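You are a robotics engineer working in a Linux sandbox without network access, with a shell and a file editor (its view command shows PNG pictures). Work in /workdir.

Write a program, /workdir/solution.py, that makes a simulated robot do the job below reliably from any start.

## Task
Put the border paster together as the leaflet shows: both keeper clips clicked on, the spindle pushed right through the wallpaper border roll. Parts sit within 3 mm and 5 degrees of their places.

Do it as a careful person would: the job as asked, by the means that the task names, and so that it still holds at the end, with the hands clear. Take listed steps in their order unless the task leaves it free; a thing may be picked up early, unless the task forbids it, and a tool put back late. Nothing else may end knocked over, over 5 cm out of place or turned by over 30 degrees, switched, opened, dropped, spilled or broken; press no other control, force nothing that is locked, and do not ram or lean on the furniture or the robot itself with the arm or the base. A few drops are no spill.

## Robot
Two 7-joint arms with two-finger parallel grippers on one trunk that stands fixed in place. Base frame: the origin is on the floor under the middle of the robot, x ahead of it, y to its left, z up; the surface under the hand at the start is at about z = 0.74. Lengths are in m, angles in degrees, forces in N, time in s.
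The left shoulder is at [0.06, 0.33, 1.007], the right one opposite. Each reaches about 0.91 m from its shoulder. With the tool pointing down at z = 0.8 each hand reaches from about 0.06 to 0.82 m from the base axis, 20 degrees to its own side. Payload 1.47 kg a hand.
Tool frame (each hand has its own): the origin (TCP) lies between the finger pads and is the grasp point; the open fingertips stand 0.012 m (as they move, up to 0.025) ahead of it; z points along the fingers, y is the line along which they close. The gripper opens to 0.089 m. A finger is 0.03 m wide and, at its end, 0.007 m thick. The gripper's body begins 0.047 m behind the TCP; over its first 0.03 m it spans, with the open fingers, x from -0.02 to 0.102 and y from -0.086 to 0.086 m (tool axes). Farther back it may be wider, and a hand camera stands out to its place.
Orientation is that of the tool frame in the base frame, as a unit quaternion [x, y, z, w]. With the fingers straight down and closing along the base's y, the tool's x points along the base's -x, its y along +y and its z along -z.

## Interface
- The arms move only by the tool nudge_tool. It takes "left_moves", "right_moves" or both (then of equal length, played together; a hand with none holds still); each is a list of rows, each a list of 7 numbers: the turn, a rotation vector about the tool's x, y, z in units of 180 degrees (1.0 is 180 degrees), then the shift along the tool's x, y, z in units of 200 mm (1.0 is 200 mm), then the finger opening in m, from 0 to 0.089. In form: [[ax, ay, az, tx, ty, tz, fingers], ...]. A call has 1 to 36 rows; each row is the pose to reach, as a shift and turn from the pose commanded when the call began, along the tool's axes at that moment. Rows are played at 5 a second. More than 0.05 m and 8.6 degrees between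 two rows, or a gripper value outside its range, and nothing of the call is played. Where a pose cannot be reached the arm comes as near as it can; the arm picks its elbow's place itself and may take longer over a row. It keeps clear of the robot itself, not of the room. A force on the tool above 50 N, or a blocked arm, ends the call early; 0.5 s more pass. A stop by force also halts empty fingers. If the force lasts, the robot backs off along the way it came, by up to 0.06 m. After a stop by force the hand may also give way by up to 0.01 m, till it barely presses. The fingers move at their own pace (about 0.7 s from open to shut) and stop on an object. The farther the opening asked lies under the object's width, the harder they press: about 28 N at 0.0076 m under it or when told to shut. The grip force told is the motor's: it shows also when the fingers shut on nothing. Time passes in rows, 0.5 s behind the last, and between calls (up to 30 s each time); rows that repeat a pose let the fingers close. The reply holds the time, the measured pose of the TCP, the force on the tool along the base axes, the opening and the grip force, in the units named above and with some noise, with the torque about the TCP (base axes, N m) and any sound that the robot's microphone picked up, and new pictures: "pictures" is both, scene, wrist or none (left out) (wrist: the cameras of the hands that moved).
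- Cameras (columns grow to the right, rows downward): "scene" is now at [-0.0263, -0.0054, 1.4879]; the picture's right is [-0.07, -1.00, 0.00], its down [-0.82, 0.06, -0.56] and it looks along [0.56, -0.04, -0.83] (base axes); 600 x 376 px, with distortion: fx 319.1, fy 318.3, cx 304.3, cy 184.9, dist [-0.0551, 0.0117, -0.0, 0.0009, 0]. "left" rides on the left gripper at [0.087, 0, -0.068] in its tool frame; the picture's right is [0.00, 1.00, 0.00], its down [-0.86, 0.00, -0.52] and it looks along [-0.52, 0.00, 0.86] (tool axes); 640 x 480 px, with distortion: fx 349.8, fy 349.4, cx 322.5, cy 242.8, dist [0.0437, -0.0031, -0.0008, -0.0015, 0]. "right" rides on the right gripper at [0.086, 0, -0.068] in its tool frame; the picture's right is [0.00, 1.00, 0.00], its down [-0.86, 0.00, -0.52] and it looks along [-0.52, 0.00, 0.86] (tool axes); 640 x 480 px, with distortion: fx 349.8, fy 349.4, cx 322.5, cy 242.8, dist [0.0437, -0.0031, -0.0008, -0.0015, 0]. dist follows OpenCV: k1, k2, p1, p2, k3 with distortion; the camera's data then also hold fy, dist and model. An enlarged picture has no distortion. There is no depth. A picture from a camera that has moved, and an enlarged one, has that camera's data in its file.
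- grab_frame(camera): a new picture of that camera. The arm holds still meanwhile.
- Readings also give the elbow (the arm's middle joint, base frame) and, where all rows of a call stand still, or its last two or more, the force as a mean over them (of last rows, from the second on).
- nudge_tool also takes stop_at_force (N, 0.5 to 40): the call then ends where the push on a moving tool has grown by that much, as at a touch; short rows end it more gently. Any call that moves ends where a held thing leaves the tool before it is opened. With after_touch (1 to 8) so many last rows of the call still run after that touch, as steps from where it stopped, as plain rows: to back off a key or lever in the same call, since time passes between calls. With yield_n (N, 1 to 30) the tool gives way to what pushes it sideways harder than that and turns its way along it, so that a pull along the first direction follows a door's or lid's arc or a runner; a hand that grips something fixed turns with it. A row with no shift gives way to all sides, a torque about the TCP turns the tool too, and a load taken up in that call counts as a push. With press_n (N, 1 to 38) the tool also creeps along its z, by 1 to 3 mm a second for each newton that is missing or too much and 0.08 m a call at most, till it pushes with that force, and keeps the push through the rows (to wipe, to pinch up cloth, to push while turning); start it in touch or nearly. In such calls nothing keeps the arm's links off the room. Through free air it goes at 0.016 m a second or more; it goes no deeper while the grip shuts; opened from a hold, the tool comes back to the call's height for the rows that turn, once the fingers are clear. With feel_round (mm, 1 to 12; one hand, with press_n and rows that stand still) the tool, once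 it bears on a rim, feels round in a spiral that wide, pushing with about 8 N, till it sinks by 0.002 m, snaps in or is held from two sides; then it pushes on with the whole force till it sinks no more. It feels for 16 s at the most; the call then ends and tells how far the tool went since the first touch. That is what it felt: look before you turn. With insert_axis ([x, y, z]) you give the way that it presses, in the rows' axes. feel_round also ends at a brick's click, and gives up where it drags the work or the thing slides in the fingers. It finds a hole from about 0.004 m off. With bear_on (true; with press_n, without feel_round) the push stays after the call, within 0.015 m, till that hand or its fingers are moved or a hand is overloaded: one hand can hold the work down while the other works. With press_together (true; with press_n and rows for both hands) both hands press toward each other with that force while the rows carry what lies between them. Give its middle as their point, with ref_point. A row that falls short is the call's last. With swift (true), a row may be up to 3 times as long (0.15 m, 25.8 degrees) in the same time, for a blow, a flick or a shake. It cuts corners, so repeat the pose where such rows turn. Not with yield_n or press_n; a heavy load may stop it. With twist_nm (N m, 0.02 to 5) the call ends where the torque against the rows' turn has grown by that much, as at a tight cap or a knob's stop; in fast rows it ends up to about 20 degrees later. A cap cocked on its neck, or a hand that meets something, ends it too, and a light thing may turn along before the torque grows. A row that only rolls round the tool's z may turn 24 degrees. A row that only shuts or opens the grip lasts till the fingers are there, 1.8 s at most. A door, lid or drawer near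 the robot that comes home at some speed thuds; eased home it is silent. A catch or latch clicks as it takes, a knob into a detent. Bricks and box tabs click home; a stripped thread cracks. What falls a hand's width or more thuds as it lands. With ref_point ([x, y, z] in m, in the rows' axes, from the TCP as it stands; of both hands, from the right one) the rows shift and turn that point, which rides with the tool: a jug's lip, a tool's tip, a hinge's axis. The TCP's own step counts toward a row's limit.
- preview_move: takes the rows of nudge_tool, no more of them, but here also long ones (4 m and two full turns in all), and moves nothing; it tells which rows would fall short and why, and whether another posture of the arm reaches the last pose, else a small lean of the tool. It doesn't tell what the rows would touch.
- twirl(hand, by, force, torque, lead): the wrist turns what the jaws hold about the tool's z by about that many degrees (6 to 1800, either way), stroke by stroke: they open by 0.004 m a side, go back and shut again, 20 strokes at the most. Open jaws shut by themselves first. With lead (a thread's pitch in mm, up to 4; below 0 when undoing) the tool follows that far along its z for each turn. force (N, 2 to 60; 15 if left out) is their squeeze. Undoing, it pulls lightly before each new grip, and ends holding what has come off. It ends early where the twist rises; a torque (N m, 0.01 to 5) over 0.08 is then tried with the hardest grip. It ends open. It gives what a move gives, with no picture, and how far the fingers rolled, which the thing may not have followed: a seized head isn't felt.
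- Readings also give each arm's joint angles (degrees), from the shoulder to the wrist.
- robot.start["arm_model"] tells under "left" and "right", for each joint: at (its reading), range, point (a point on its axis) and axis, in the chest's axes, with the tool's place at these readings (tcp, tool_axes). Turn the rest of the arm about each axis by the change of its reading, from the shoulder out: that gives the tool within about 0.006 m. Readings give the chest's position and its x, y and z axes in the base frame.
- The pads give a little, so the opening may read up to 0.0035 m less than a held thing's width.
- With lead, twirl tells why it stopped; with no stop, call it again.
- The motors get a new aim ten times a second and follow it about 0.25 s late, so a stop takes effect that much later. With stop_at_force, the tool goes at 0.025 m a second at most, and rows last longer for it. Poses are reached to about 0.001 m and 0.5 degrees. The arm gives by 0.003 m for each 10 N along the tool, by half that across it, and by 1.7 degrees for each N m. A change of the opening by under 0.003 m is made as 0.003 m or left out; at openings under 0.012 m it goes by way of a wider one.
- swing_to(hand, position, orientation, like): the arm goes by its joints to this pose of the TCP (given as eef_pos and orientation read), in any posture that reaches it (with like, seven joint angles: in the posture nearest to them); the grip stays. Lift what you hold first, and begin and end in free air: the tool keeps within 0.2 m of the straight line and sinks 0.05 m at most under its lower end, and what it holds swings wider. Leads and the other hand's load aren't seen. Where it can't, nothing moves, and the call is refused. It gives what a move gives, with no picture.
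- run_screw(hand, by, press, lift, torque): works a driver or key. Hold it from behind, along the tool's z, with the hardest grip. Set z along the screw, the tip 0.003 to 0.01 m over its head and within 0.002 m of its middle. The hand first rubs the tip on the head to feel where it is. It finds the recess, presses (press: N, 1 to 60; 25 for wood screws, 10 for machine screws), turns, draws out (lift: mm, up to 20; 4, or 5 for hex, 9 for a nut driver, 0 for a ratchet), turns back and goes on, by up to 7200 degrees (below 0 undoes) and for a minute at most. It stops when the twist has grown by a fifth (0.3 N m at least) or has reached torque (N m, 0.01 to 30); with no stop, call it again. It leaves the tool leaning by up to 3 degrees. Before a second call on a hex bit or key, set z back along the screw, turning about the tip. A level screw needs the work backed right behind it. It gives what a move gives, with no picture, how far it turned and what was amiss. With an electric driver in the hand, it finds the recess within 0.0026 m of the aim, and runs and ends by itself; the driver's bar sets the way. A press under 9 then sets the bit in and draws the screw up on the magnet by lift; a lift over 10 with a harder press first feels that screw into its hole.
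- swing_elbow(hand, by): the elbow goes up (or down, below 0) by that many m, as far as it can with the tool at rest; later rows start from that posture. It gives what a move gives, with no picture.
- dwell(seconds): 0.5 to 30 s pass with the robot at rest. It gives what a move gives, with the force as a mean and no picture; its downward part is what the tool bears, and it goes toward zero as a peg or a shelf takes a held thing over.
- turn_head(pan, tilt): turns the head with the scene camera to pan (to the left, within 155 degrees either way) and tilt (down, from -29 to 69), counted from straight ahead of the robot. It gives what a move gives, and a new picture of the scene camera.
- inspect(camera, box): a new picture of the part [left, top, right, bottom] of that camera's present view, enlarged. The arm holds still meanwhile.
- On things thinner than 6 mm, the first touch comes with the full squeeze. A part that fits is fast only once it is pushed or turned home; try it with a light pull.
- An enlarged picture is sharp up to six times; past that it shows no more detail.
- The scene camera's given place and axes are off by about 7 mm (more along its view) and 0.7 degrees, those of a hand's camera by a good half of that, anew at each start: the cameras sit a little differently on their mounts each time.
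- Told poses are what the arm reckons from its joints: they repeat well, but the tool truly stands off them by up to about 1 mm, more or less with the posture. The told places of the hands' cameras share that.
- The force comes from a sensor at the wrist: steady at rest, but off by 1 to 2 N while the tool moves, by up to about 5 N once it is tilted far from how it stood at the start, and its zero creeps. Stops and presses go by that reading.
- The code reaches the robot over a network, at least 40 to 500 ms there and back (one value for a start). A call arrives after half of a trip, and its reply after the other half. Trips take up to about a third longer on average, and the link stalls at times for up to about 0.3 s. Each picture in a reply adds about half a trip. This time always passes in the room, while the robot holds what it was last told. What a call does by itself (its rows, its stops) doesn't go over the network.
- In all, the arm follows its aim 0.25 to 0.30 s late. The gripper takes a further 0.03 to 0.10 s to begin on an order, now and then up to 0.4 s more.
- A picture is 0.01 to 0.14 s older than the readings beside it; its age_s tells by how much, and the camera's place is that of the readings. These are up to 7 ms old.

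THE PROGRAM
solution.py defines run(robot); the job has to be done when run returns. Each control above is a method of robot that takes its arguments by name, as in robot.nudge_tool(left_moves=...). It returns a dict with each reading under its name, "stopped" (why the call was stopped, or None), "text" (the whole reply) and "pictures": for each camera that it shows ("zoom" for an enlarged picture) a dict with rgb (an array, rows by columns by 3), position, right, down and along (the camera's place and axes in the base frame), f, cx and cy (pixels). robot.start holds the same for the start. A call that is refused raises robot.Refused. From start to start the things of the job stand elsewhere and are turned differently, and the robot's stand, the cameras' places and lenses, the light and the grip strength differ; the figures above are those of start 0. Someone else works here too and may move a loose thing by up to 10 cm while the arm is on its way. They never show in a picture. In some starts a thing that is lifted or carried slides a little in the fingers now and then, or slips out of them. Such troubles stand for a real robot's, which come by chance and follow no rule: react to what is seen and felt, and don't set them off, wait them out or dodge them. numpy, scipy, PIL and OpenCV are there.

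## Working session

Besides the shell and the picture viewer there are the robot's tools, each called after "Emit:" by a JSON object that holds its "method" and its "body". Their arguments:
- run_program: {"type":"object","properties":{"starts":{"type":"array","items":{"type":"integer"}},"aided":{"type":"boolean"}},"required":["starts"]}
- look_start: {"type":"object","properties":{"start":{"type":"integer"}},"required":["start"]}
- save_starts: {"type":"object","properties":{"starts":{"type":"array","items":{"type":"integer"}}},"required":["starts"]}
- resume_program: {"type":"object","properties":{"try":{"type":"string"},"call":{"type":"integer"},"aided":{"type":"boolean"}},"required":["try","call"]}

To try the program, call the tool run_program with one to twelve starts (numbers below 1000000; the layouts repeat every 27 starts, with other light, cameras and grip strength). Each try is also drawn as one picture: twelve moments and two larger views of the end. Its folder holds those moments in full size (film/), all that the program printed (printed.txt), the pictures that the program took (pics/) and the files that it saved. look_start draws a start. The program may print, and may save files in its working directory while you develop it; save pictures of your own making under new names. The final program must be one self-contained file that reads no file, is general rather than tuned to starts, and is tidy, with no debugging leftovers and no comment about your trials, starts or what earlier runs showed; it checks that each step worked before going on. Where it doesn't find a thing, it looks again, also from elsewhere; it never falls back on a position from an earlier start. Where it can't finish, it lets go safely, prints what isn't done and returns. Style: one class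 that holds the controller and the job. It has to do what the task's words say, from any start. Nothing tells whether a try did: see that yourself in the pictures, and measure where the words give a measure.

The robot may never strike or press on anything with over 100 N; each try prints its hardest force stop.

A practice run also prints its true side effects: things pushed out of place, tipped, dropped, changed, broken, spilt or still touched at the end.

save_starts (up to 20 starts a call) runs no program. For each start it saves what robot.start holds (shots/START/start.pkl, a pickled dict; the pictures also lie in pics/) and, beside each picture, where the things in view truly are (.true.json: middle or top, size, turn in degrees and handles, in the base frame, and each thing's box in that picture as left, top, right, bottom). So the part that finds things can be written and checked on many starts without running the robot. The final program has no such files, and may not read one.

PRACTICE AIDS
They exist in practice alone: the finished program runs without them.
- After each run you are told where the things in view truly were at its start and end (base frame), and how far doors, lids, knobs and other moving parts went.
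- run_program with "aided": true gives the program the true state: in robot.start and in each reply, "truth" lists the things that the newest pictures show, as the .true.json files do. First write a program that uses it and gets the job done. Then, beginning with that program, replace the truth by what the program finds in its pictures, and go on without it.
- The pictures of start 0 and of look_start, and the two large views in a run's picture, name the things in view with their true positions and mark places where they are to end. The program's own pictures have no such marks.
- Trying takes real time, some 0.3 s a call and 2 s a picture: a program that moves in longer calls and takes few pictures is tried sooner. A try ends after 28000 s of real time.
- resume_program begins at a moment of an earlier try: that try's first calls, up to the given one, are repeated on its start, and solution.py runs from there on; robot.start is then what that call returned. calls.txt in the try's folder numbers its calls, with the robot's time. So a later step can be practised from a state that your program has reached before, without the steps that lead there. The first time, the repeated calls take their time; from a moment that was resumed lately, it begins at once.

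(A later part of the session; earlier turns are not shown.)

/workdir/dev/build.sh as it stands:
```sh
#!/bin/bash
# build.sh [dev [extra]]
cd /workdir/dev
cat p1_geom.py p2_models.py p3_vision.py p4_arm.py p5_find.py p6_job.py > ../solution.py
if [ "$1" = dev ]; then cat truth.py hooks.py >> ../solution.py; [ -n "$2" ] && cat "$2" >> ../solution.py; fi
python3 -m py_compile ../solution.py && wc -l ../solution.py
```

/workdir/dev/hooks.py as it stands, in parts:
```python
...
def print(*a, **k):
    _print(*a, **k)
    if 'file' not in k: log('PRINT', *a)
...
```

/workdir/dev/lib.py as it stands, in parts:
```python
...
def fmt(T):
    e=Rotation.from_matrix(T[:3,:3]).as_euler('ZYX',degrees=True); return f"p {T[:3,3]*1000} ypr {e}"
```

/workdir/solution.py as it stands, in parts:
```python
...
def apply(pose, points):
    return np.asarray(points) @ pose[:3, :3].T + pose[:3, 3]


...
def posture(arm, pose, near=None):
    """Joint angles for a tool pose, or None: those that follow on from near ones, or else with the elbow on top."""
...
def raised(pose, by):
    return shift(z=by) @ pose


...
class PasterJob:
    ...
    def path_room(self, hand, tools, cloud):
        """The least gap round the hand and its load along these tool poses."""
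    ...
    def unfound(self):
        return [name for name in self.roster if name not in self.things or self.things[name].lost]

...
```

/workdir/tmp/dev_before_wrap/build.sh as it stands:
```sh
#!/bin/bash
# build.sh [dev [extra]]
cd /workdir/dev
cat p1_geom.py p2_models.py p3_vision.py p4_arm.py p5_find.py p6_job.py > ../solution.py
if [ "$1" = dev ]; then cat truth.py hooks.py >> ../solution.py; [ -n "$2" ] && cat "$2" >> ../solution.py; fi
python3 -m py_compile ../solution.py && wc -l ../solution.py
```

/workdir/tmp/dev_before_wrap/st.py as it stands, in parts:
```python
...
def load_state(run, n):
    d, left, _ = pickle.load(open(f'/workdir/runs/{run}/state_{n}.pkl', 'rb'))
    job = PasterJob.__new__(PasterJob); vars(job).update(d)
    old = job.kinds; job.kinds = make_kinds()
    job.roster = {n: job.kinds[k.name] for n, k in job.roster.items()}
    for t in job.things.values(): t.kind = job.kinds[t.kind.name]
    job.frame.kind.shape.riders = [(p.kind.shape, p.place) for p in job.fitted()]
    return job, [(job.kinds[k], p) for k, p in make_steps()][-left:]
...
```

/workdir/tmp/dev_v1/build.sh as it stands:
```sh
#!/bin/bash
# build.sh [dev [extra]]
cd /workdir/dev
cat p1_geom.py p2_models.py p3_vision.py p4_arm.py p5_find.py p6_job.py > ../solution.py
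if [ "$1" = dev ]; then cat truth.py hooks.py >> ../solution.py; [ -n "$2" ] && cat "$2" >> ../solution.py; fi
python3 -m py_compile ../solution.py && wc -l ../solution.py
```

Emit:
{"method": "run_program", "body": {"starts": [20,21,22,23,24,25]}}

```text
start 20: the program ran to its end; ended at 735 s after 402 calls; force stops 0; side effects: none; picture: runs/027_start20/film.png
truly, at the start (base frame, m): paster frame middle [0.413, 0.057, 0.791], turned 78.0 degrees; paste trough middle [0.471, -0.151, 0.756], turned -84.0 degrees; white bearing block middle [0.544, -0.116, 0.752], turned 63.0 degrees; blue bearing block middle [0.296, 0.2, 0.757], turned -107.0 degrees; white bearing block middle [0.327, -0.296, 0.752], turned 157.0 degrees; blue bearing block middle [0.39, -0.089, 0.757], turned -140.0 degrees; ribbed paste roller middle [0.318, 0.321, 0.762], turned 56.0 degrees; press roller middle [0.413, 0.33, 0.772], turned -84.0 degrees; guide rod middle [0.571, 0.342, 0.748], turned -128.0 degrees; roll spindle middle [0.533, 0.336, 0.772], turned -84.0 degrees; wiper bar middle [0.596, -0.286, 0.75], turned -84.0 degrees; wallpaper border roll middle [0.468, -0.338, 0.766], turned -133.0 degrees; keeper clip middle [0.383, -0.211, 0.746], turned 82.0 degrees; keeper clip middle [0.298, -0.356, 0.746], turned -133.0 degrees; roller rest middle [0.438, 0.333, 0.758], turned -84.0 degrees
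truly, at the end (base frame, m): paster frame middle [0.45, 0.028, 0.791], turned 116.0 degrees; paste trough middle [0.482, 0.043, 0.764], turned -64.0 degrees; white bearing block middle [0.515, -0.027, 0.788], turned 116.0 degrees; blue bearing block middle [0.446, 0.113, 0.817], turned -64.0 degrees; white bearing block middle [0.447, 0.113, 0.788], turned -64.0 degrees; blue bearing block middle [0.515, -0.027, 0.817], turned -64.0 degrees; ribbed paste roller middle [0.481, 0.042, 0.792], turned 116.0 degrees; press roller middle [0.481, 0.042, 0.826], turned -64.0 degrees; guide rod middle [0.436, 0.02, 0.8], turned -64.0 degrees; roll spindle middle [0.386, 0.004, 0.784], turned 116.0 degrees; wiper bar middle [0.524, 0.063, 0.796], turned -64.0 degrees; wallpaper border roll middle [0.387, -0.002, 0.785], turned -64.0 degrees; keeper clip middle [0.516, -0.027, 0.84], turned 116.0 degrees; keeper clip middle [0.446, 0.113, 0.84], turned -64.0 degrees; green mailer left wall top middle [0.386, -0.605, 0.741], turned to -0.0 degrees (shut 90.0, open 0.0); green mailer left inner wall middle [0.386, -0.576, 0.741], turned to -0.0 degrees (shut 90.0, open 0.0)
truly, parts that move: green mailer left wall top turns from 90 (shut) to 0 (open) degrees: -0 at the start, -0 to -0 on the way, -0 at the end; green mailer left inner wall turns from 90 (shut) to 0 (open) degrees: -0 at the start, -0 to -0 on the way, -0 at the end
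Setback: the fingers missed the trough.
Setback: the roll slipped out of the fingers.
The paster is put together.

start 21: the program ran to its end; ended at 894 s after 409 calls; force stops 0; side effects: none; picture: runs/027_start21/film.png
truly, at the start (base frame, m): paster frame middle [0.514, -0.09, 0.791], turned 98.0 degrees; paste trough middle [0.383, -0.533, 0.756], turned 109.0 degrees; white bearing block middle [0.477, -0.233, 0.752], turned 175.0 degrees; blue bearing block middle [0.609, 0.058, 0.757], turned -118.0 degrees; white bearing block middle [0.421, -0.299, 0.752], turned -139.0 degrees; blue bearing block middle [0.444, -0.42, 0.757], turned 2.0 degrees; ribbed paste roller middle [0.357, 0.196, 0.772], turned -78.0 degrees; press roller middle [0.425, 0.211, 0.772], turned -78.0 degrees; guide rod middle [0.567, 0.191, 0.75], turned 160.0 degrees; roll spindle middle [0.544, 0.23, 0.772], turned -78.0 degrees; wiper bar middle [0.645, -0.321, 0.75], turned -75.0 degrees; wallpaper border roll middle [0.558, -0.455, 0.766], turned 94.0 degrees; keeper clip middle [0.503, -0.293, 0.746], turned -117.0 degrees; keeper clip middle [0.48, -0.49, 0.746], turned 34.0 degrees; roller rest middle [0.45, 0.216, 0.758], turned -78.0 degrees
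truly, at the end (base frame, m): paster frame middle [0.544, -0.1, 0.791], turned 126.0 degrees; paste trough middle [0.573, -0.08, 0.764], turned 125.0 degrees; white bearing block middle [0.527, -0.016, 0.788], turned 126.0 degrees; blue bearing block middle [0.527, -0.017, 0.817], turned 126.0 degrees; blue bearing block middle [0.618, -0.144, 0.817], turned 126.0 degrees; ribbed paste roller middle [0.574, -0.081, 0.792], turned -55.0 degrees; press roller middle [0.573, -0.081, 0.826], turned -54.0 degrees; guide rod middle [0.532, -0.111, 0.8], turned -55.0 degrees; roll spindle middle [0.485, -0.135, 0.784], turned 126.0 degrees; wiper bar middle [0.612, -0.053, 0.796], turned -55.0 degrees; wallpaper border roll middle [0.489, -0.14, 0.785], turned 126.0 degrees; keeper clip middle [0.618, -0.143, 0.84], turned -54.0 degrees; keeper clip middle [0.527, -0.017, 0.84], turned -54.0 degrees; yellow tester pot middle [0.495, -0.61, 0.755], turned -60.0 degrees; green mailer left inner wall middle [0.436, -0.726, 0.741], turned to -0.0 degrees (shut 90.0, open 0.0); green mailer left wall top middle [0.436, -0.755, 0.741], turned to -0.0 degrees (shut 90.0, open 0.0)
truly, parts that move: green mailer left inner wall turns from 90 (shut) to 0 (open) degrees: -0 at the start, -0 to -0 on the way, -0 at the end; green mailer left wall top turns from 90 (shut) to 0 (open) degrees: -0 at the start, -0 to -0 on the way, -0 at the end
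Setback: the fingers missed the blue block 2.
Setback: the clip 1 slipped out of the fingers.
The paster is put together.

start 22: the program ran to its end; ended at 674 s after 340 calls; force stops 0; side effects: none; picture: runs/027_start22/film.png
truly, at the start (base frame, m): paster frame middle [0.478, -0.012, 0.791], turned -97.0 degrees; paste trough middle [0.461, -0.233, 0.756], turned -89.0 degrees; white bearing block middle [0.621, -0.005, 0.752], turned 3.0 degrees; blue bearing block middle [0.371, -0.161, 0.757], turned 160.0 degrees; white bearing block middle [0.395, -0.372, 0.752], turned 117.0 degrees; blue bearing block middle [0.65, -0.137, 0.757], turned 166.0 degrees; ribbed paste roller middle [0.29, 0.09, 0.762], turned 93.0 degrees; press roller middle [0.434, 0.263, 0.772], turned -85.0 degrees; guide rod middle [0.677, 0.173, 0.747], turned 92.0 degrees; roll spindle middle [0.554, 0.266, 0.772], turned -85.0 degrees; wiper bar middle [0.561, -0.241, 0.75], turned 72.0 degrees; wallpaper border roll middle [0.513, -0.414, 0.766], turned 143.0 degrees; keeper clip middle [0.297, -0.182, 0.746], turned 130.0 degrees; keeper clip middle [0.336, -0.306, 0.746], turned -3.0 degrees; roller rest middle [0.459, 0.265, 0.758], turned -85.0 degrees
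truly, at the end (base frame, m): paster frame middle [0.478, -0.013, 0.791], turned -97.0 degrees; paste trough middle [0.443, -0.008, 0.764], turned 83.0 degrees; white bearing block middle [0.434, -0.086, 0.788], turned 83.0 degrees; blue bearing block middle [0.433, -0.085, 0.817], turned -97.0 degrees; blue bearing block middle [0.452, 0.069, 0.817], turned 83.0 degrees; ribbed paste roller middle [0.443, -0.007, 0.792], turned -97.0 degrees; press roller middle [0.443, -0.008, 0.826], turned 83.0 degrees; guide rod middle [0.494, -0.014, 0.8], turned -97.0 degrees; roll spindle middle [0.544, -0.027, 0.784], turned -97.0 degrees; wiper bar middle [0.395, -0.003, 0.796], turned -97.0 degrees; wallpaper border roll middle [0.545, -0.021, 0.785], turned -97.0 degrees; keeper clip middle [0.434, -0.086, 0.84], turned -97.0 degrees; keeper clip middle [0.452, 0.069, 0.84], turned 83.0 degrees; yellow tester pot middle [0.445, -0.56, 0.755], turned -60.0 degrees; green mailer left inner wall middle [0.386, -0.676, 0.741], turned to -0.0 degrees (shut 90.0, open 0.0); green mailer left wall top middle [0.386, -0.705, 0.741], turned to -0.0 degrees (shut 90.0, open 0.0)
truly, parts that move: green mailer left inner wall turns from 90 (shut) to 0 (open) degrees: -0 at the start, -0 to -0 on the way, -0 at the end; green mailer left wall top turns from 90 (shut) to 0 (open) degrees: -0 at the start, -0 to -0 on the way, -0 at the end
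The paster is put together.

start 23: the program ran to its end; ended at 664 s after 363 calls; force stops 0; side effects: none; picture: runs/027_start23/film.png
truly, at the start (base frame, m): paster frame middle [0.549, 0.109, 0.791], turned 176.0 degrees; paste trough middle [0.496, -0.057, 0.756], turned 172.0 degrees; white bearing block middle [0.315, -0.242, 0.752], turned 154.0 degrees; blue bearing block middle [0.363, 0.034, 0.757], turned -17.0 degrees; white bearing block middle [0.315, -0.033, 0.752], turned 172.0 degrees; blue bearing block middle [0.493, -0.192, 0.757], turned 45.0 degrees; ribbed paste roller middle [0.341, 0.169, 0.762], turned 126.0 degrees; press roller middle [0.436, 0.393, 0.772], turned -81.0 degrees; guide rod middle [0.59, 0.427, 0.75], turned 11.0 degrees; roll spindle middle [0.556, 0.404, 0.772], turned -81.0 degrees; wiper bar middle [0.596, -0.129, 0.75], turned -173.0 degrees; wallpaper border roll middle [0.619, -0.299, 0.766], turned 33.0 degrees; keeper clip middle [0.346, -0.123, 0.746], turned 7.0 degrees; keeper clip middle [0.459, -0.284, 0.746], turned -175.0 degrees; roller rest middle [0.461, 0.397, 0.758], turned -81.0 degrees; leaflet middle [0.791, 0.136, 0.873], turned -97.0 degrees
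truly, at the end (base frame, m): paster frame middle [0.545, 0.109, 0.791], turned 177.0 degrees; paste trough middle [0.547, 0.144, 0.764], turned 177.0 degrees; white bearing block middle [0.469, 0.148, 0.788], turned -3.0 degrees; blue bearing block middle [0.625, 0.14, 0.817], turned 177.0 degrees; white bearing block middle [0.625, 0.141, 0.788], turned -3.0 degrees; blue bearing block middle [0.469, 0.148, 0.817], turned 177.0 degrees; ribbed paste roller middle [0.548, 0.144, 0.792], turned 177.0 degrees; press roller middle [0.547, 0.144, 0.826], turned -3.0 degrees; guide rod middle [0.545, 0.093, 0.8], turned -3.0 degrees; roll spindle middle [0.535, 0.042, 0.784], turned 177.0 degrees; wiper bar middle [0.55, 0.192, 0.796], turned -3.0 degrees; wallpaper border roll middle [0.542, 0.041, 0.785], turned 177.0 degrees; keeper clip middle [0.624, 0.14, 0.84], turned 177.0 degrees; keeper clip middle [0.469, 0.148, 0.84], turned -4.0 degrees; green mailer left outer wall middle [0.386, -0.585, 0.741], turned to -0.0 degrees (shut 90.0, open 0.0); green mailer left front ear middle [0.315, -0.595, 0.741], turned to -0.0 degrees (shut 90.0, open 0.0)
truly, parts that move: green mailer left outer wall turns from 90 (shut) to 0 (open) degrees: -0 at the start, -0 to -0 on the way, -0 at the end; green mailer left front ear turns from 90 (shut) to 0 (open) degrees: -0 at the start, -0 to -0 on the way, -0 at the end; green mailer left inner wall turns from 90 (shut) to 0 (open) degrees: -0 at the start, -0 to -0 on the way, -0 at the end; green mailer left lid wing turns from 90 (shut) to 0 (open) degrees: 0 at the start, 0 to 0 on the way, 0 at the end
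Setback: the arm did not get to its pose.
The paster is put together.

start 24: the program ran to its end; ended at 236 s after 99 calls; force stops 0; side effects: none; picture: runs/027_start24/film.png
truly, at the start (base frame, m): paster frame middle [0.686, 0.009, 0.791], turned 91.0 degrees; paste trough middle [0.637, -0.224, 0.756], turned 179.0 degrees; white bearing block middle [0.521, -0.082, 0.752], turned -72.0 degrees; blue bearing block middle [0.507, 0.052, 0.757], turned 118.0 degrees; white bearing block middle [0.534, -0.165, 0.752], turned -52.0 degrees; blue bearing block middle [0.492, -0.006, 0.757], turned -151.0 degrees; ribbed paste roller middle [0.583, 0.287, 0.772], turned -109.0 degrees; press roller middle [0.65, 0.264, 0.772], turned -109.0 degrees; guide rod middle [0.845, 0.119, 0.747], turned 93.0 degrees; roll spindle middle [0.761, 0.218, 0.772], turned -109.0 degrees; wiper bar middle [0.827, -0.282, 0.75], turned -92.0 degrees; wallpaper border roll middle [0.799, -0.438, 0.766], turned 160.0 degrees; keeper clip middle [0.682, -0.384, 0.746], turned -15.0 degrees; keeper clip middle [0.652, -0.481, 0.746], turned 44.0 degrees; roller rest middle [0.673, 0.256, 0.758], turned -109.0 degrees
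truly, at the end (base frame, m): paster frame middle [0.686, 0.009, 0.791], turned 91.0 degrees; paste trough middle [0.72, 0.009, 0.764], turned 91.0 degrees; white bearing block middle [0.521, -0.082, 0.752], turned -72.0 degrees; blue bearing block middle [0.507, 0.052, 0.757], turned 118.0 degrees; white bearing block middle [0.722, -0.068, 0.788], turned -89.0 degrees; blue bearing block middle [0.492, -0.006, 0.757], turned -151.0 degrees; ribbed paste roller middle [0.583, 0.287, 0.772], turned -109.0 degrees; press roller middle [0.65, 0.264, 0.772], turned -109.0 degrees; guide rod middle [0.845, 0.119, 0.747], turned 93.0 degrees; roll spindle middle [0.761, 0.218, 0.772], turned -109.0 degrees; wiper bar middle [0.827, -0.282, 0.75], turned -92.0 degrees; wallpaper border roll middle [0.799, -0.438, 0.766], turned 160.0 degrees; leaflet middle [0.988, 0.028, 0.873], turned -86.0 degrees; roller rest middle [0.673, 0.256, 0.758], turned -109.0 degrees
truly, parts that move: green mailer left front ear turns from 90 (shut) to 0 (open) degrees: -0 at the start, -0 to -0 on the way, -0 at the end; green mailer left inner wall turns from 90 (shut) to 0 (open) degrees: -0 at the start, -0 to -0 on the way, -0 at the end
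Setback: found no way for the arm.
Setback: the frame is nowhere to be seen.
Setback: the frame is nowhere to be seen.
Setback: the frame is nowhere to be seen.
Setback: the frame is nowhere to be seen.
Setback: the frame is nowhere to be seen.
Setback: the frame is nowhere to be seen.
Setback: the frame is nowhere to be seen.
Setback: the frame is nowhere to be seen.
Setback: the frame is nowhere to be seen.
Setback: the frame is nowhere to be seen.
Setback: the frame is nowhere to be seen.
Setback: the frame is nowhere to be seen.
Setback: the frame is nowhere to be seen.
Setback: found no way for the arm.
Not done: white block, paste roller, blue block, blue block, press roller, clip, clip, wiper, rod, roll, spindle

start 25: the program ran to its end; ended at 691 s after 360 calls; force stops 0; side effects: none; picture: runs/027_start25/film.png
truly, at the start (base frame, m): paster frame middle [0.513, 0.054, 0.791], turned -94.0 degrees; paste trough middle [0.464, -0.131, 0.756], turned -108.0 degrees; white bearing block middle [0.352, 0.049, 0.752], turned 102.0 degrees; blue bearing block middle [0.369, -0.071, 0.757], turned 90.0 degrees; white bearing block middle [0.695, -0.1, 0.752], turned -125.0 degrees; blue bearing block middle [0.354, -0.005, 0.757], turned 173.0 degrees; ribbed paste roller middle [0.365, 0.262, 0.772], turned -85.0 degrees; press roller middle [0.435, 0.268, 0.772], turned -85.0 degrees; guide rod middle [0.536, 0.234, 0.753], turned 21.0 degrees; roll spindle middle [0.555, 0.271, 0.772], turned -85.0 degrees; wiper bar middle [0.63, -0.225, 0.75], turned -162.0 degrees; wallpaper border roll middle [0.664, -0.401, 0.766], turned 23.0 degrees; keeper clip middle [0.387, -0.256, 0.746], turned -122.0 degrees; keeper clip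 middle [0.384, -0.409, 0.746], turned -153.0 degrees; roller rest middle [0.46, 0.27, 0.758], turned -85.0 degrees; leaflet middle [0.836, -0.048, 0.873], turned -90.0 degrees
truly, at the end (base frame, m): paster frame middle [0.513, 0.054, 0.791], turned -94.0 degrees; paste trough middle [0.478, 0.056, 0.764], turned 86.0 degrees; blue bearing block middle [0.483, 0.134, 0.817], turned -94.0 degrees; blue bearing block middle [0.472, -0.022, 0.817], turned -94.0 degrees; ribbed paste roller middle [0.478, 0.058, 0.792], turned 86.0 degrees; press roller middle [0.478, 0.057, 0.826], turned 86.0 degrees; guide rod middle [0.528, 0.053, 0.8], turned -94.0 degrees; roll spindle middle [0.58, 0.042, 0.784], turned -94.0 degrees; wiper bar middle [0.43, 0.061, 0.796], turned 86.0 degrees; wallpaper border roll middle [0.58, 0.05, 0.785], turned -94.0 degrees; keeper clip middle [0.483, 0.134, 0.84], turned 86.0 degrees; keeper clip middle [0.473, -0.022, 0.84], turned 86.0 degrees; green mailer left inner wall middle [0.436, -0.626, 0.741], turned to -0.0 degrees (shut 90.0, open 0.0); green mailer left wall top middle [0.436, -0.655, 0.741], turned to -0.0 degrees (shut 90.0, open 0.0); green mailer left front ear middle [0.365, -0.695, 0.741], turned to -0.0 degrees (shut 90.0, open 0.0); green mailer left outer wall middle [0.436, -0.685, 0.741], turned to -0.0 degrees (shut 90.0, open 0.0)
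truly, parts that move: green mailer left inner wall turns from 90 (shut) to 0 (open) degrees: -0 at the start, -0 to -0 on the way, -0 at the end; green mailer left wall top turns from 90 (shut) to 0 (open) degrees: -0 at the start, -0 to -0 on the way, -0 at the end; green mailer left lid wing turns from 90 (shut) to 0 (open) degrees: 0 at the start, 0 to 0 on the way, 0 at the end; green mailer left front ear turns from 90 (shut) to 0 (open) degrees: -0 at the start, -0 to -0 on the way, -0 at the end; green mailer left outer wall turns from 90 (shut) to 0 (open) degrees: -0 at the start, -0 to -0 on the way, -0 at the end
The paster is put together.
```

```bash
cd /workdir; tail -32 runs/027_start24/calls.txt; ls runs/027_start24/pics | tail -4; cat runs/027_start24/pics/$(ls runs/027_start24/pics | grep json | tail -1) | head -c 600
```

```text
68 184.6 s swing_to
69 187.4 s swing_to
70 187.5 s grab_frame
71 192.9 s nudge_tool
72 192.9 s grab_frame
73 195.6 s nudge_tool
74 197.5 s nudge_tool
75 197.5 s grab_frame
76 199.9 s nudge_tool
77 200.9 s nudge_tool
78 201.9 s nudge_tool
79 201.9 s grab_frame
80 205.7 s nudge_tool
81 209.0 s swing_to
82 210.0 s nudge_tool
83 211.2 s nudge_tool
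84 211.3 s grab_frame
85 213.0 s nudge_tool
86 216.4 s nudge_tool
87 217.6 s nudge_tool
88 217.7 s grab_frame
89 219.8 s nudge_tool
90 221.4 s nudge_tool
91 223.8 s swing_to
92 223.9 s grab_frame
93 226.6 s nudge_tool
94 231.6 s nudge_tool
95 231.7 s grab_frame
96 233.5 s nudge_tool
97 234.5 s nudge_tool
98 235.7 s nudge_tool
99 235.7 s grab_frame
117_right.json
117_right.png
121_right.json
121_right.png
{"position": [0.8055, -0.066, 0.9354], "right": [0.0238, -0.9997, 0.003], "down": [-0.8498, -0.0187, 0.5268], "along": [-0.5265, -0.0151, -0.85], "f": 349.8, "cx": 322.5, "cy": 242.8, "fy": 349.4, "dist": [0.0437, -0.0031, -0.0008, -0.0015, 0], "model": "radial", "age_s": 0.033}
```

View /workdir/runs/027_start24/film.png

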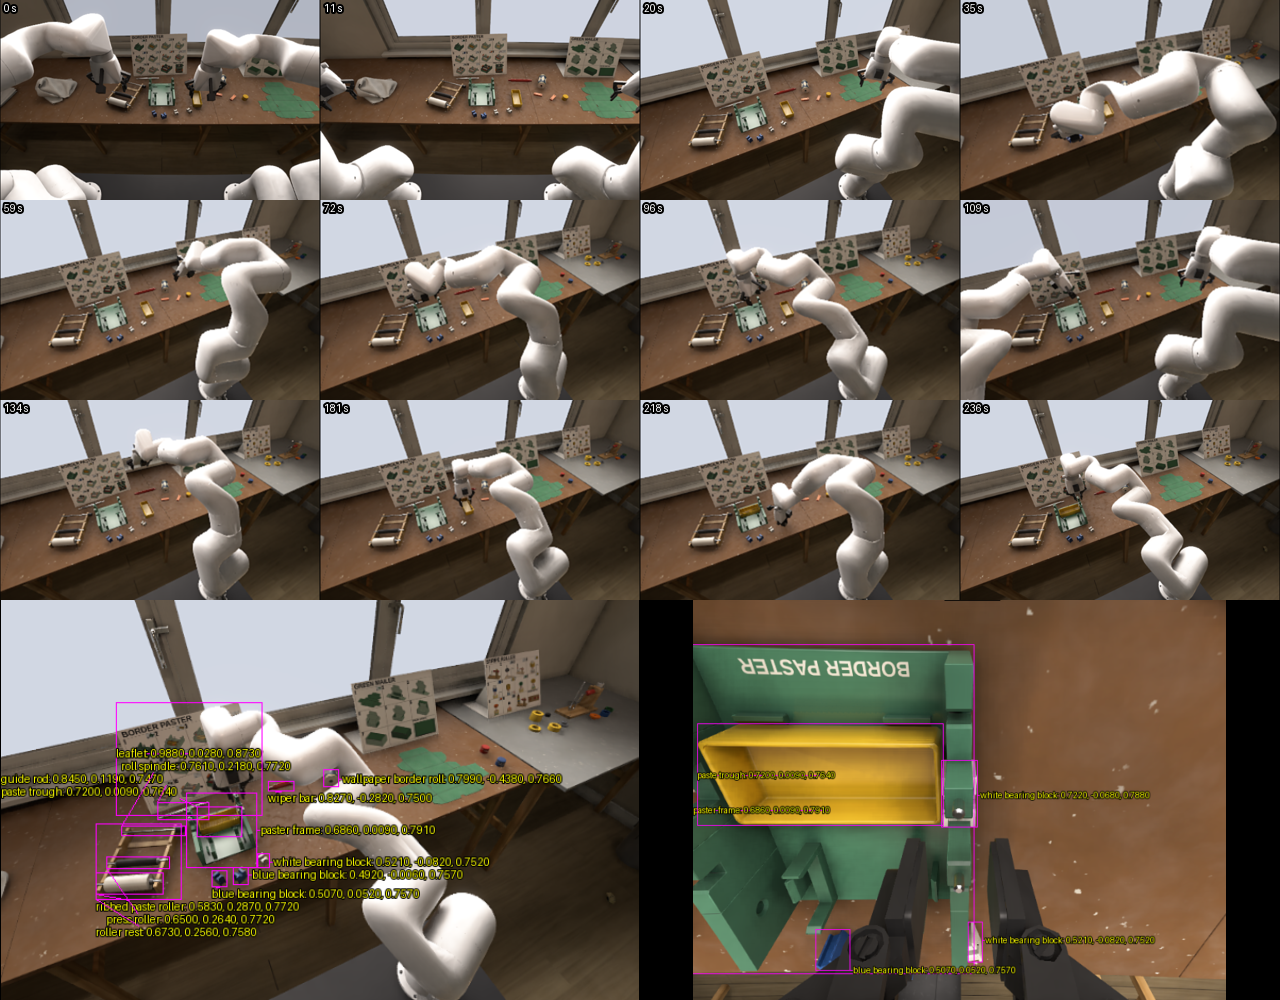

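```bash
cd /workdir; dev/build.sh dev; cat dev/off.py | head -40
```

```text
2363 ../solution.py
# offline harness: a job with true poses and no robot
import pickle,time,sys,json,glob
exec(''.join(open(f'/workdir/dev/{n}.py').read() for n in ('p1_geom','p2_models','p3_vision','p4_arm','p5_find','p6_job','truth')))
np.set_printoptions(precision=2,suppress=True,linewidth=200)
def true_list(s):
    seen={}
    for f in glob.glob(f'/workdir/shots/{s}/pics/000_*.true.json'):
        j=json.load(open(f)); j=j['things'] if isinstance(j,dict) else j
        for t in j: seen[(t['name'],tuple(np.round(t.get('centre',[0]),2)))]=t
    return true_poses(list(seen.values()))
def offline(s):
    job=PasterJob(SimpleNamespace(start=pickle.load(open(f'/workdir/shots/{s}/start.pkl','rb'))))
    for n,T,_ in true_list(s):
        name=[k for k,v in job.roster.items() if v.name==n and k not in job.things][0]
        job.things[name]=SimpleNamespace(name=name,kind=job.kinds[n],pose=T,lost=False,mishaps=0,was_fitted=False,place=None,merit=1,view=None)
    return job
```

Emit:
{"method": "run_program", "body": {"starts": [24], "aided": true}}

```text
start 24: the program ran to its end; ended at 170 s after 78 calls; force stops 0; side effects: none; picture: runs/028_start24/film.png
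truly, at the start (base frame, m): paster frame middle [0.686, 0.009, 0.791], turned 91.0 degrees; paste trough middle [0.637, -0.224, 0.756], turned 179.0 degrees; white bearing block middle [0.521, -0.082, 0.752], turned -72.0 degrees; blue bearing block middle [0.507, 0.052, 0.757], turned 118.0 degrees; white bearing block middle [0.534, -0.165, 0.752], turned -52.0 degrees; blue bearing block middle [0.492, -0.006, 0.757], turned -151.0 degrees; ribbed paste roller middle [0.583, 0.287, 0.772], turned -109.0 degrees; press roller middle [0.65, 0.264, 0.772], turned -109.0 degrees; guide rod middle [0.845, 0.119, 0.747], turned 93.0 degrees; roll spindle middle [0.761, 0.218, 0.772], turned -109.0 degrees; wiper bar middle [0.827, -0.282, 0.75], turned -92.0 degrees; wallpaper border roll middle [0.799, -0.438, 0.766], turned 160.0 degrees; keeper clip middle [0.682, -0.384, 0.746], turned -15.0 degrees; keeper clip middle [0.652, -0.481, 0.746], turned 44.0 degrees; roller rest middle [0.673, 0.256, 0.758], turned -109.0 degrees
truly, at the end (base frame, m): paster frame middle [0.686, 0.009, 0.791], turned 91.0 degrees; paste trough middle [0.721, 0.011, 0.764], turned 92.0 degrees; white bearing block middle [0.723, -0.068, 0.788], turned -89.0 degrees; blue bearing block middle [0.507, 0.052, 0.757], turned 118.0 degrees; white bearing block middle [0.534, -0.165, 0.752], turned -52.0 degrees; blue bearing block middle [0.492, -0.006, 0.757], turned -151.0 degrees; ribbed paste roller middle [0.583, 0.287, 0.772], turned -109.0 degrees; press roller middle [0.65, 0.264, 0.772], turned -109.0 degrees; guide rod middle [0.845, 0.119, 0.747], turned 93.0 degrees; roll spindle middle [0.761, 0.218, 0.772], turned -109.0 degrees; wiper bar middle [0.827, -0.282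, 0.75], turned -92.0 degrees; wallpaper border roll middle [0.799, -0.438, 0.766], turned 160.0 degrees; leaflet middle [0.988, 0.028, 0.873], turned -86.0 degrees; roller rest middle [0.673, 0.256, 0.758], turned -109.0 degrees
truly, parts that move: green mailer left front ear turns from 90 (shut) to 0 (open) degrees: -0 at the start, -0 to -0 on the way, -0 at the end; green mailer left inner wall turns from 90 (shut) to 0 (open) degrees: -0 at the start, -0 to -0 on the way, -0 at the end
Setback: found no way for the arm.
Setback: the frame is nowhere to be seen.
Setback: the frame is nowhere to be seen.
Setback: the frame is nowhere to be seen.
Setback: the frame is nowhere to be seen.
Setback: the frame is nowhere to be seen.
Setback: the frame is nowhere to be seen.
Setback: the frame is nowhere to be seen.
Setback: the frame is nowhere to be seen.
Setback: the frame is nowhere to be seen.
Setback: the frame is nowhere to be seen.
Setback: the frame is nowhere to be seen.
Setback: the frame is nowhere to be seen.
Setback: the frame is nowhere to be seen.
Setback: found no way for the arm.
Not done: white block, paste roller, blue block, blue block, press roller, clip, clip, wiper, rod, roll, spindle
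```

```bash
cd /workdir; cp tmp/final_v1.py solution.py; cut -c1-200 runs/028_start24/log.txt | head -34; ls runs/028_start24/*.pkl; cat > tmp/a.py <<'EOF'
exec(open('/workdir/dev/st.py').read())
import glob
n=sorted(int(f.split('_')[-1][:-4]) for f in glob.glob('/workdir/runs/028_start24/state_*.pkl'))[-1]
job,steps=load_state('028_start24',n)
hand='right'; arm=job.arms[hand]; aim=job.aims[hand]; print(fmt(aim), arm.points[0], arm.limits)
cloud=job.cloud()
job.state={'right_opening':0.0267}
for up in (0,0.01,0.02,0.03,0.04,0.06,0.08):
    p=raised(aim,up); q=posture(arm,p); w=np.linalg.norm(apply(p,[0,0,-0.24])-arm.points[0])
    print(up,round(p[2,3]-job.table,3),'wrist',round(w,3),q,'room',round(job.path_room(hand,[p],cloud)*1000,1))
print([ (k,fmt(t.pose)) for k,t in job.things.items() if k in('leaflet','rod','wiper','roll')], job.unfound())
EOF
python3 tmp/a.py
```

```text
[10]   #7 discover new frame[17, 10, 0] unfound []
[20]   #9 discover new frame[-2, 1, 0] unfound []
[32] mount right [1.8, 0.1, -1.8, 0.2, -0.1, -0.2] table 0.7408 frame [685.91   9.41 740.84] 91.45 [0, 0, 1]
[56] mount left [1.4, -3.2, 1.9, -0.3, 0.3, -0.3] table 0.7399 frame [686.15   9.92 739.94] 91.65 [0, 1, 0]
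[76]   #39 discover new rest? unfound []
[76]   #39 discover new clip 1[1, 0, 0] rod[1, 2, 0] roll[1, 1, 1] paste roller[0, 0, -1] spindle[0, 1, -1] white block 1[1, 0, 0] trough[0, 0, 0] wiper[0, 1, -1] blue block 1[1, 0, -1] pot? clip 2[1,
[76] STEP trough #39
[116]   took right cost 2.4 tilt 15 gaps 24/8 g 56.1 F 28.1 q [9, 50, 0, 71, 3, 73, 9]
[118]   at lift #46 held 0.79/413 slid [0.0, 0.5, -0.2]
[125]   #51 held 0.70/397 slid [-0.2, 0.6, -0.2] frame [-0.2, 0.0, 0.8, -0.1, -0.0, -0.2] off [-1.3, -0.2, 105.3, -0.1, 0.1, 0.2] lag [0.6, 0.5, -0.8]
[130]   #53 held 0.75/240 slid [-0.3, 0.3, -0.1] off [-0.6, -0.6, 19.0, -0.2, 0.2, 0.2] lag [0.1, 0.4, -0.6]
[134]   #56 held 0.75/233 slid [0.0, -0.0, 0.0] frame [1.0, 0.6, -0.7, 0.1, -0.0, 0.2] off [0.2, 0.9, 0.3, -0.0, 0.2, 0.0] lag [0.1, -0.2, 1.0]
[138]   #60 fitted 0.87/266 [0.1, 0.5, 0.3, -0.0, -0.2, 0.3] true [0, 0, 0]
[138] STEP white block 1 #60
[151]   took right cost 0.7 tilt 0 gaps 24/8 g 18.9 F 27.9 q [28, 26, 0, 117, 0, 37, 11]
[153]   at lift #67 held 0.95/244 slid [-0.4, -0.2, 0.2]
[157]   #71 held 0.99/251 slid [-0.4, -0.2, 0.5] off [0.2, 0.3, 79.3, -0.5, 0.0, 0.2] lag [0.0, 0.0, 0.4]
[165]   #74 held 1.00/59 slid [0.4, -0.2, 0.2] off [-0.1, -1.2, 0.6, -0.4, 0.2, 0.2] lag [-0.0, -0.2, 1.5]
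[170]   #78 fitted 0.91/155 [0.0, -0.3, 0.1, 0.0, 0.2, 0.3] true [0, 0, 1]
[170] STEP white block 2 #78
[170] PRINT Setback: found no way for the arm.
[170] SEARCH frame #78
[170] PRINT Setback: the frame is nowhere to be seen.
[170] SEARCH frame #78
[170] PRINT Setback: the frame is nowhere to be seen.
[170] SEARCH frame #78
[170] PRINT Setback: the frame is nowhere to be seen.
[170] SEARCH frame #78
[170] PRINT Setback: the frame is nowhere to be seen.
[170] SEARCH frame #78
[170] PRINT Setback: the frame is nowhere to be seen.
[170] SEARCH frame #78
[170] PRINT Setback: the frame is nowhere to be seen.
[170] SEARCH frame #78
runs/028_start24/state_39.pkl
runs/028_start24/state_60.pkl
runs/028_start24/state_78.pkl
runs/028_start24/views.pkl
p [719.49 -67.87 867.21] ypr [  1.4    0.56 180.  ] [ 0.06 -0.33  1.01] [[-175.  175.]
 [-116.  118.]
 [-175.  175.]
 [  -3.  181.]
 [-175.  175.]
 [ -95.  178.]
 [-175.  175.]]
0 0.127 wrist 0.719 [21.61 63.33  0.   35.66  0.19 81.53 20.18] room 7.4
0.01 0.137 wrist 0.72 [21.61 64.04  0.   32.74  0.19 83.73 20.19] room 10.8
0.02 0.147 wrist 0.722 [21.61 65.28  0.   28.85  0.18 86.36 20.19] room 18.3
0.03 0.157 wrist 0.724 None room 28.3
0.04 0.167 wrist 0.726 None room 141.1
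0.06 0.187 wrist 0.73 None room 161.1
0.08 0.207 wrist 0.734 None room 181.1
[('leaflet', 'p [891.79  22.29 739.94] ypr [-86.   0.   0.]'), ('rod', 'p [845.58 120.77 746.74] ypr [93.1 -0.  -0. ]'), ('roll', 'p [ 799.6  -437.08  767.08] ypr [159.86  -0.11  -0.  ]'), ('wiper', 'p [ 826.95 -281.38  749.1 ] ypr [88.38  0.02  0.01]')] ['frame']
```

```bash
cd /workdir && ls && wc -l dev/p*.py && cat tmp/a.py && grep -n "def " dev/p6_job.py
```

```text
__pycache__
dev
pics
runs
shots
solution.py
start0
tmp
   167 dev/p1_geom.py
   137 dev/p2_models.py
   189 dev/p3_vision.py
   262 dev/p4_arm.py
   448 dev/p5_find.py
  1006 dev/p6_job.py
  2209 total
exec(open('/workdir/dev/st.py').read())
import glob
n=sorted(int(f.split('_')[-1][:-4]) for f in glob.glob('/workdir/runs/028_start24/state_*.pkl'))[-1]
job,steps=load_state('028_start24',n)
hand='right'; arm=job.arms[hand]; aim=job.aims[hand]; print(fmt(aim), arm.points[0], arm.limits)
cloud=job.cloud()
job.state={'right_opening':0.0267}
for up in (0,0.01,0.02,0.03,0.04,0.06,0.08):
    p=raised(aim,up); q=posture(arm,p); w=np.linalg.norm(apply(p,[0,0,-0.24])-arm.points[0])
    print(up,round(p[2,3]-job.table,3),'wrist',round(w,3),q,'room',round(job.path_room(hand,[p],cloud)*1000,1))
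print([ (k,fmt(t.pose)) for k,t in job.things.items() if k in('leaflet','rod','wiper','roll')], job.unfound())
8:    def __init__(self, robot):
31:    def tool(self, hand):
36:    def joints(self, hand):
39:    def opening(self, hand):
42:    def force(self, hand):
46:    def frame(self):
51:    def play(self, hand, poses, **options):
71:    def glide(self, hand, pose, step=0.03):
82:    def feel_to(self, hand, *poses, step=4 * MM, force=6):
88:    def feel_round(self, hand, force):
94:    def ease(self, hand):
100:    def press_till_snap(self, hand):
107:    def set_opening(self, hand, opening):
111:    def close_on(self, hand, pinch):
116:    def check_held(self):
124:    def cloud(self, but=()):
130:    def room(self, tool, boxes, cloud):
134:    def path_room(self, hand, tools, cloud):
144:    def swing_is_clear(self, hand, start, end, cloud):
150:    def swing(self, hand, pose, joints):
166:    def routes(self, hand, goal, joints):
186:    def travel(self, hand, goal, joints=None):
207:    def park(self, hand):
215:    def look(self, hand):
230:    def look_at(self, target, bearing, slope, distance, hands=None):
248:    def others(self, name):
253:    def loose(self):
257:    def fitted(self):
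260:    def unfound(self):
263:    def move_frame_to(self, pose):
268:    def set_place(self, thing, place):
274:    def lose(self, thing):
278:    def remeasure(self, view, thing):
295:    def note(self, name, pose, view):
302:    def discover(self, views, names, earlier=()):
325:    def note_leaflet(self, views, margin):
331:    def take_stock(self, views):
337:    def observe(self, view, wanted=None, earlier=()):
347:    def search(self, name):
370:    def same_way_up(self, name, pose):
375:    def find_frame(self):
391:    def calibrate(self, hand):
408:    def observe_frame(self, view):
412:    def survey(self):
423:    def stance(self, hand, tools, pinch, gaps, cloud):
445:    def best_stance(self, hand, poses, way, grip, pinch, gaps, cloud):
455:    def way_up(self, tool):
460:    def way_out(self, tool):
464:    def is_covered(self, thing, but=()):
471:    def picks(self, thing, goals=(), but=(), may_be_rough=False):
488:    def plan(self, thing, goals, way, picks=None):
502:    def goals_in_frame(self, kind, place):
513:    def plan_fitting(self, thing, place):
519:    def has_access(self, kind, place):
526:    def is_in_frame(self, thing):
530:    def on_worktop(self, points):
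533:    def free_poses(self, thing, lie):
558:    def helpful_pose(self, thing, lie, helps):
575:    def take(self, name, planner):
604:    def lift(self):
619:    def let_go(self, gap):
626:    def measure_held(self):
638:    def measure_frame(self, view):
647:    def set_down(self, pose, joints):
657:    def set_aside(self, thing, pose):
658:        def planner(part):
667:    def held_at(self, place, up=0.0, out=0.0):
671:    def is_at(self, kind, pose, place, distance, degrees):
675:    def hover(self, plan, out=0.0):
687:    def lag(self, hand):
691:    def lower_in(self, plan):
732:    def push_through(self, plan):
764:    def is_seen_at(self, thing, place, views):
778:    def check_fitted(self, thing):
784:    def fit_part(self, thing, place):
793:    def can_be_righted(self, thing):
798:    def clear_way(self, thing, place):
819:    def plan_handover(self, thing):
821:        def offset(grip):
838:    def hand_over(self, thing):
865:    def plan_drag(self, pinch, path):
883:    def choose_drag(self, steps):
900:    def drag_frame(self, steps):
911:    def advance(self, steps):
948:    def put_back(self):
959:    def attempt(self, action, *arguments):
967:    def prepare(self):
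976:    def work(self, steps):
989:    def run(self):
996:    def finish(self, steps):
1005:def run(robot):
```

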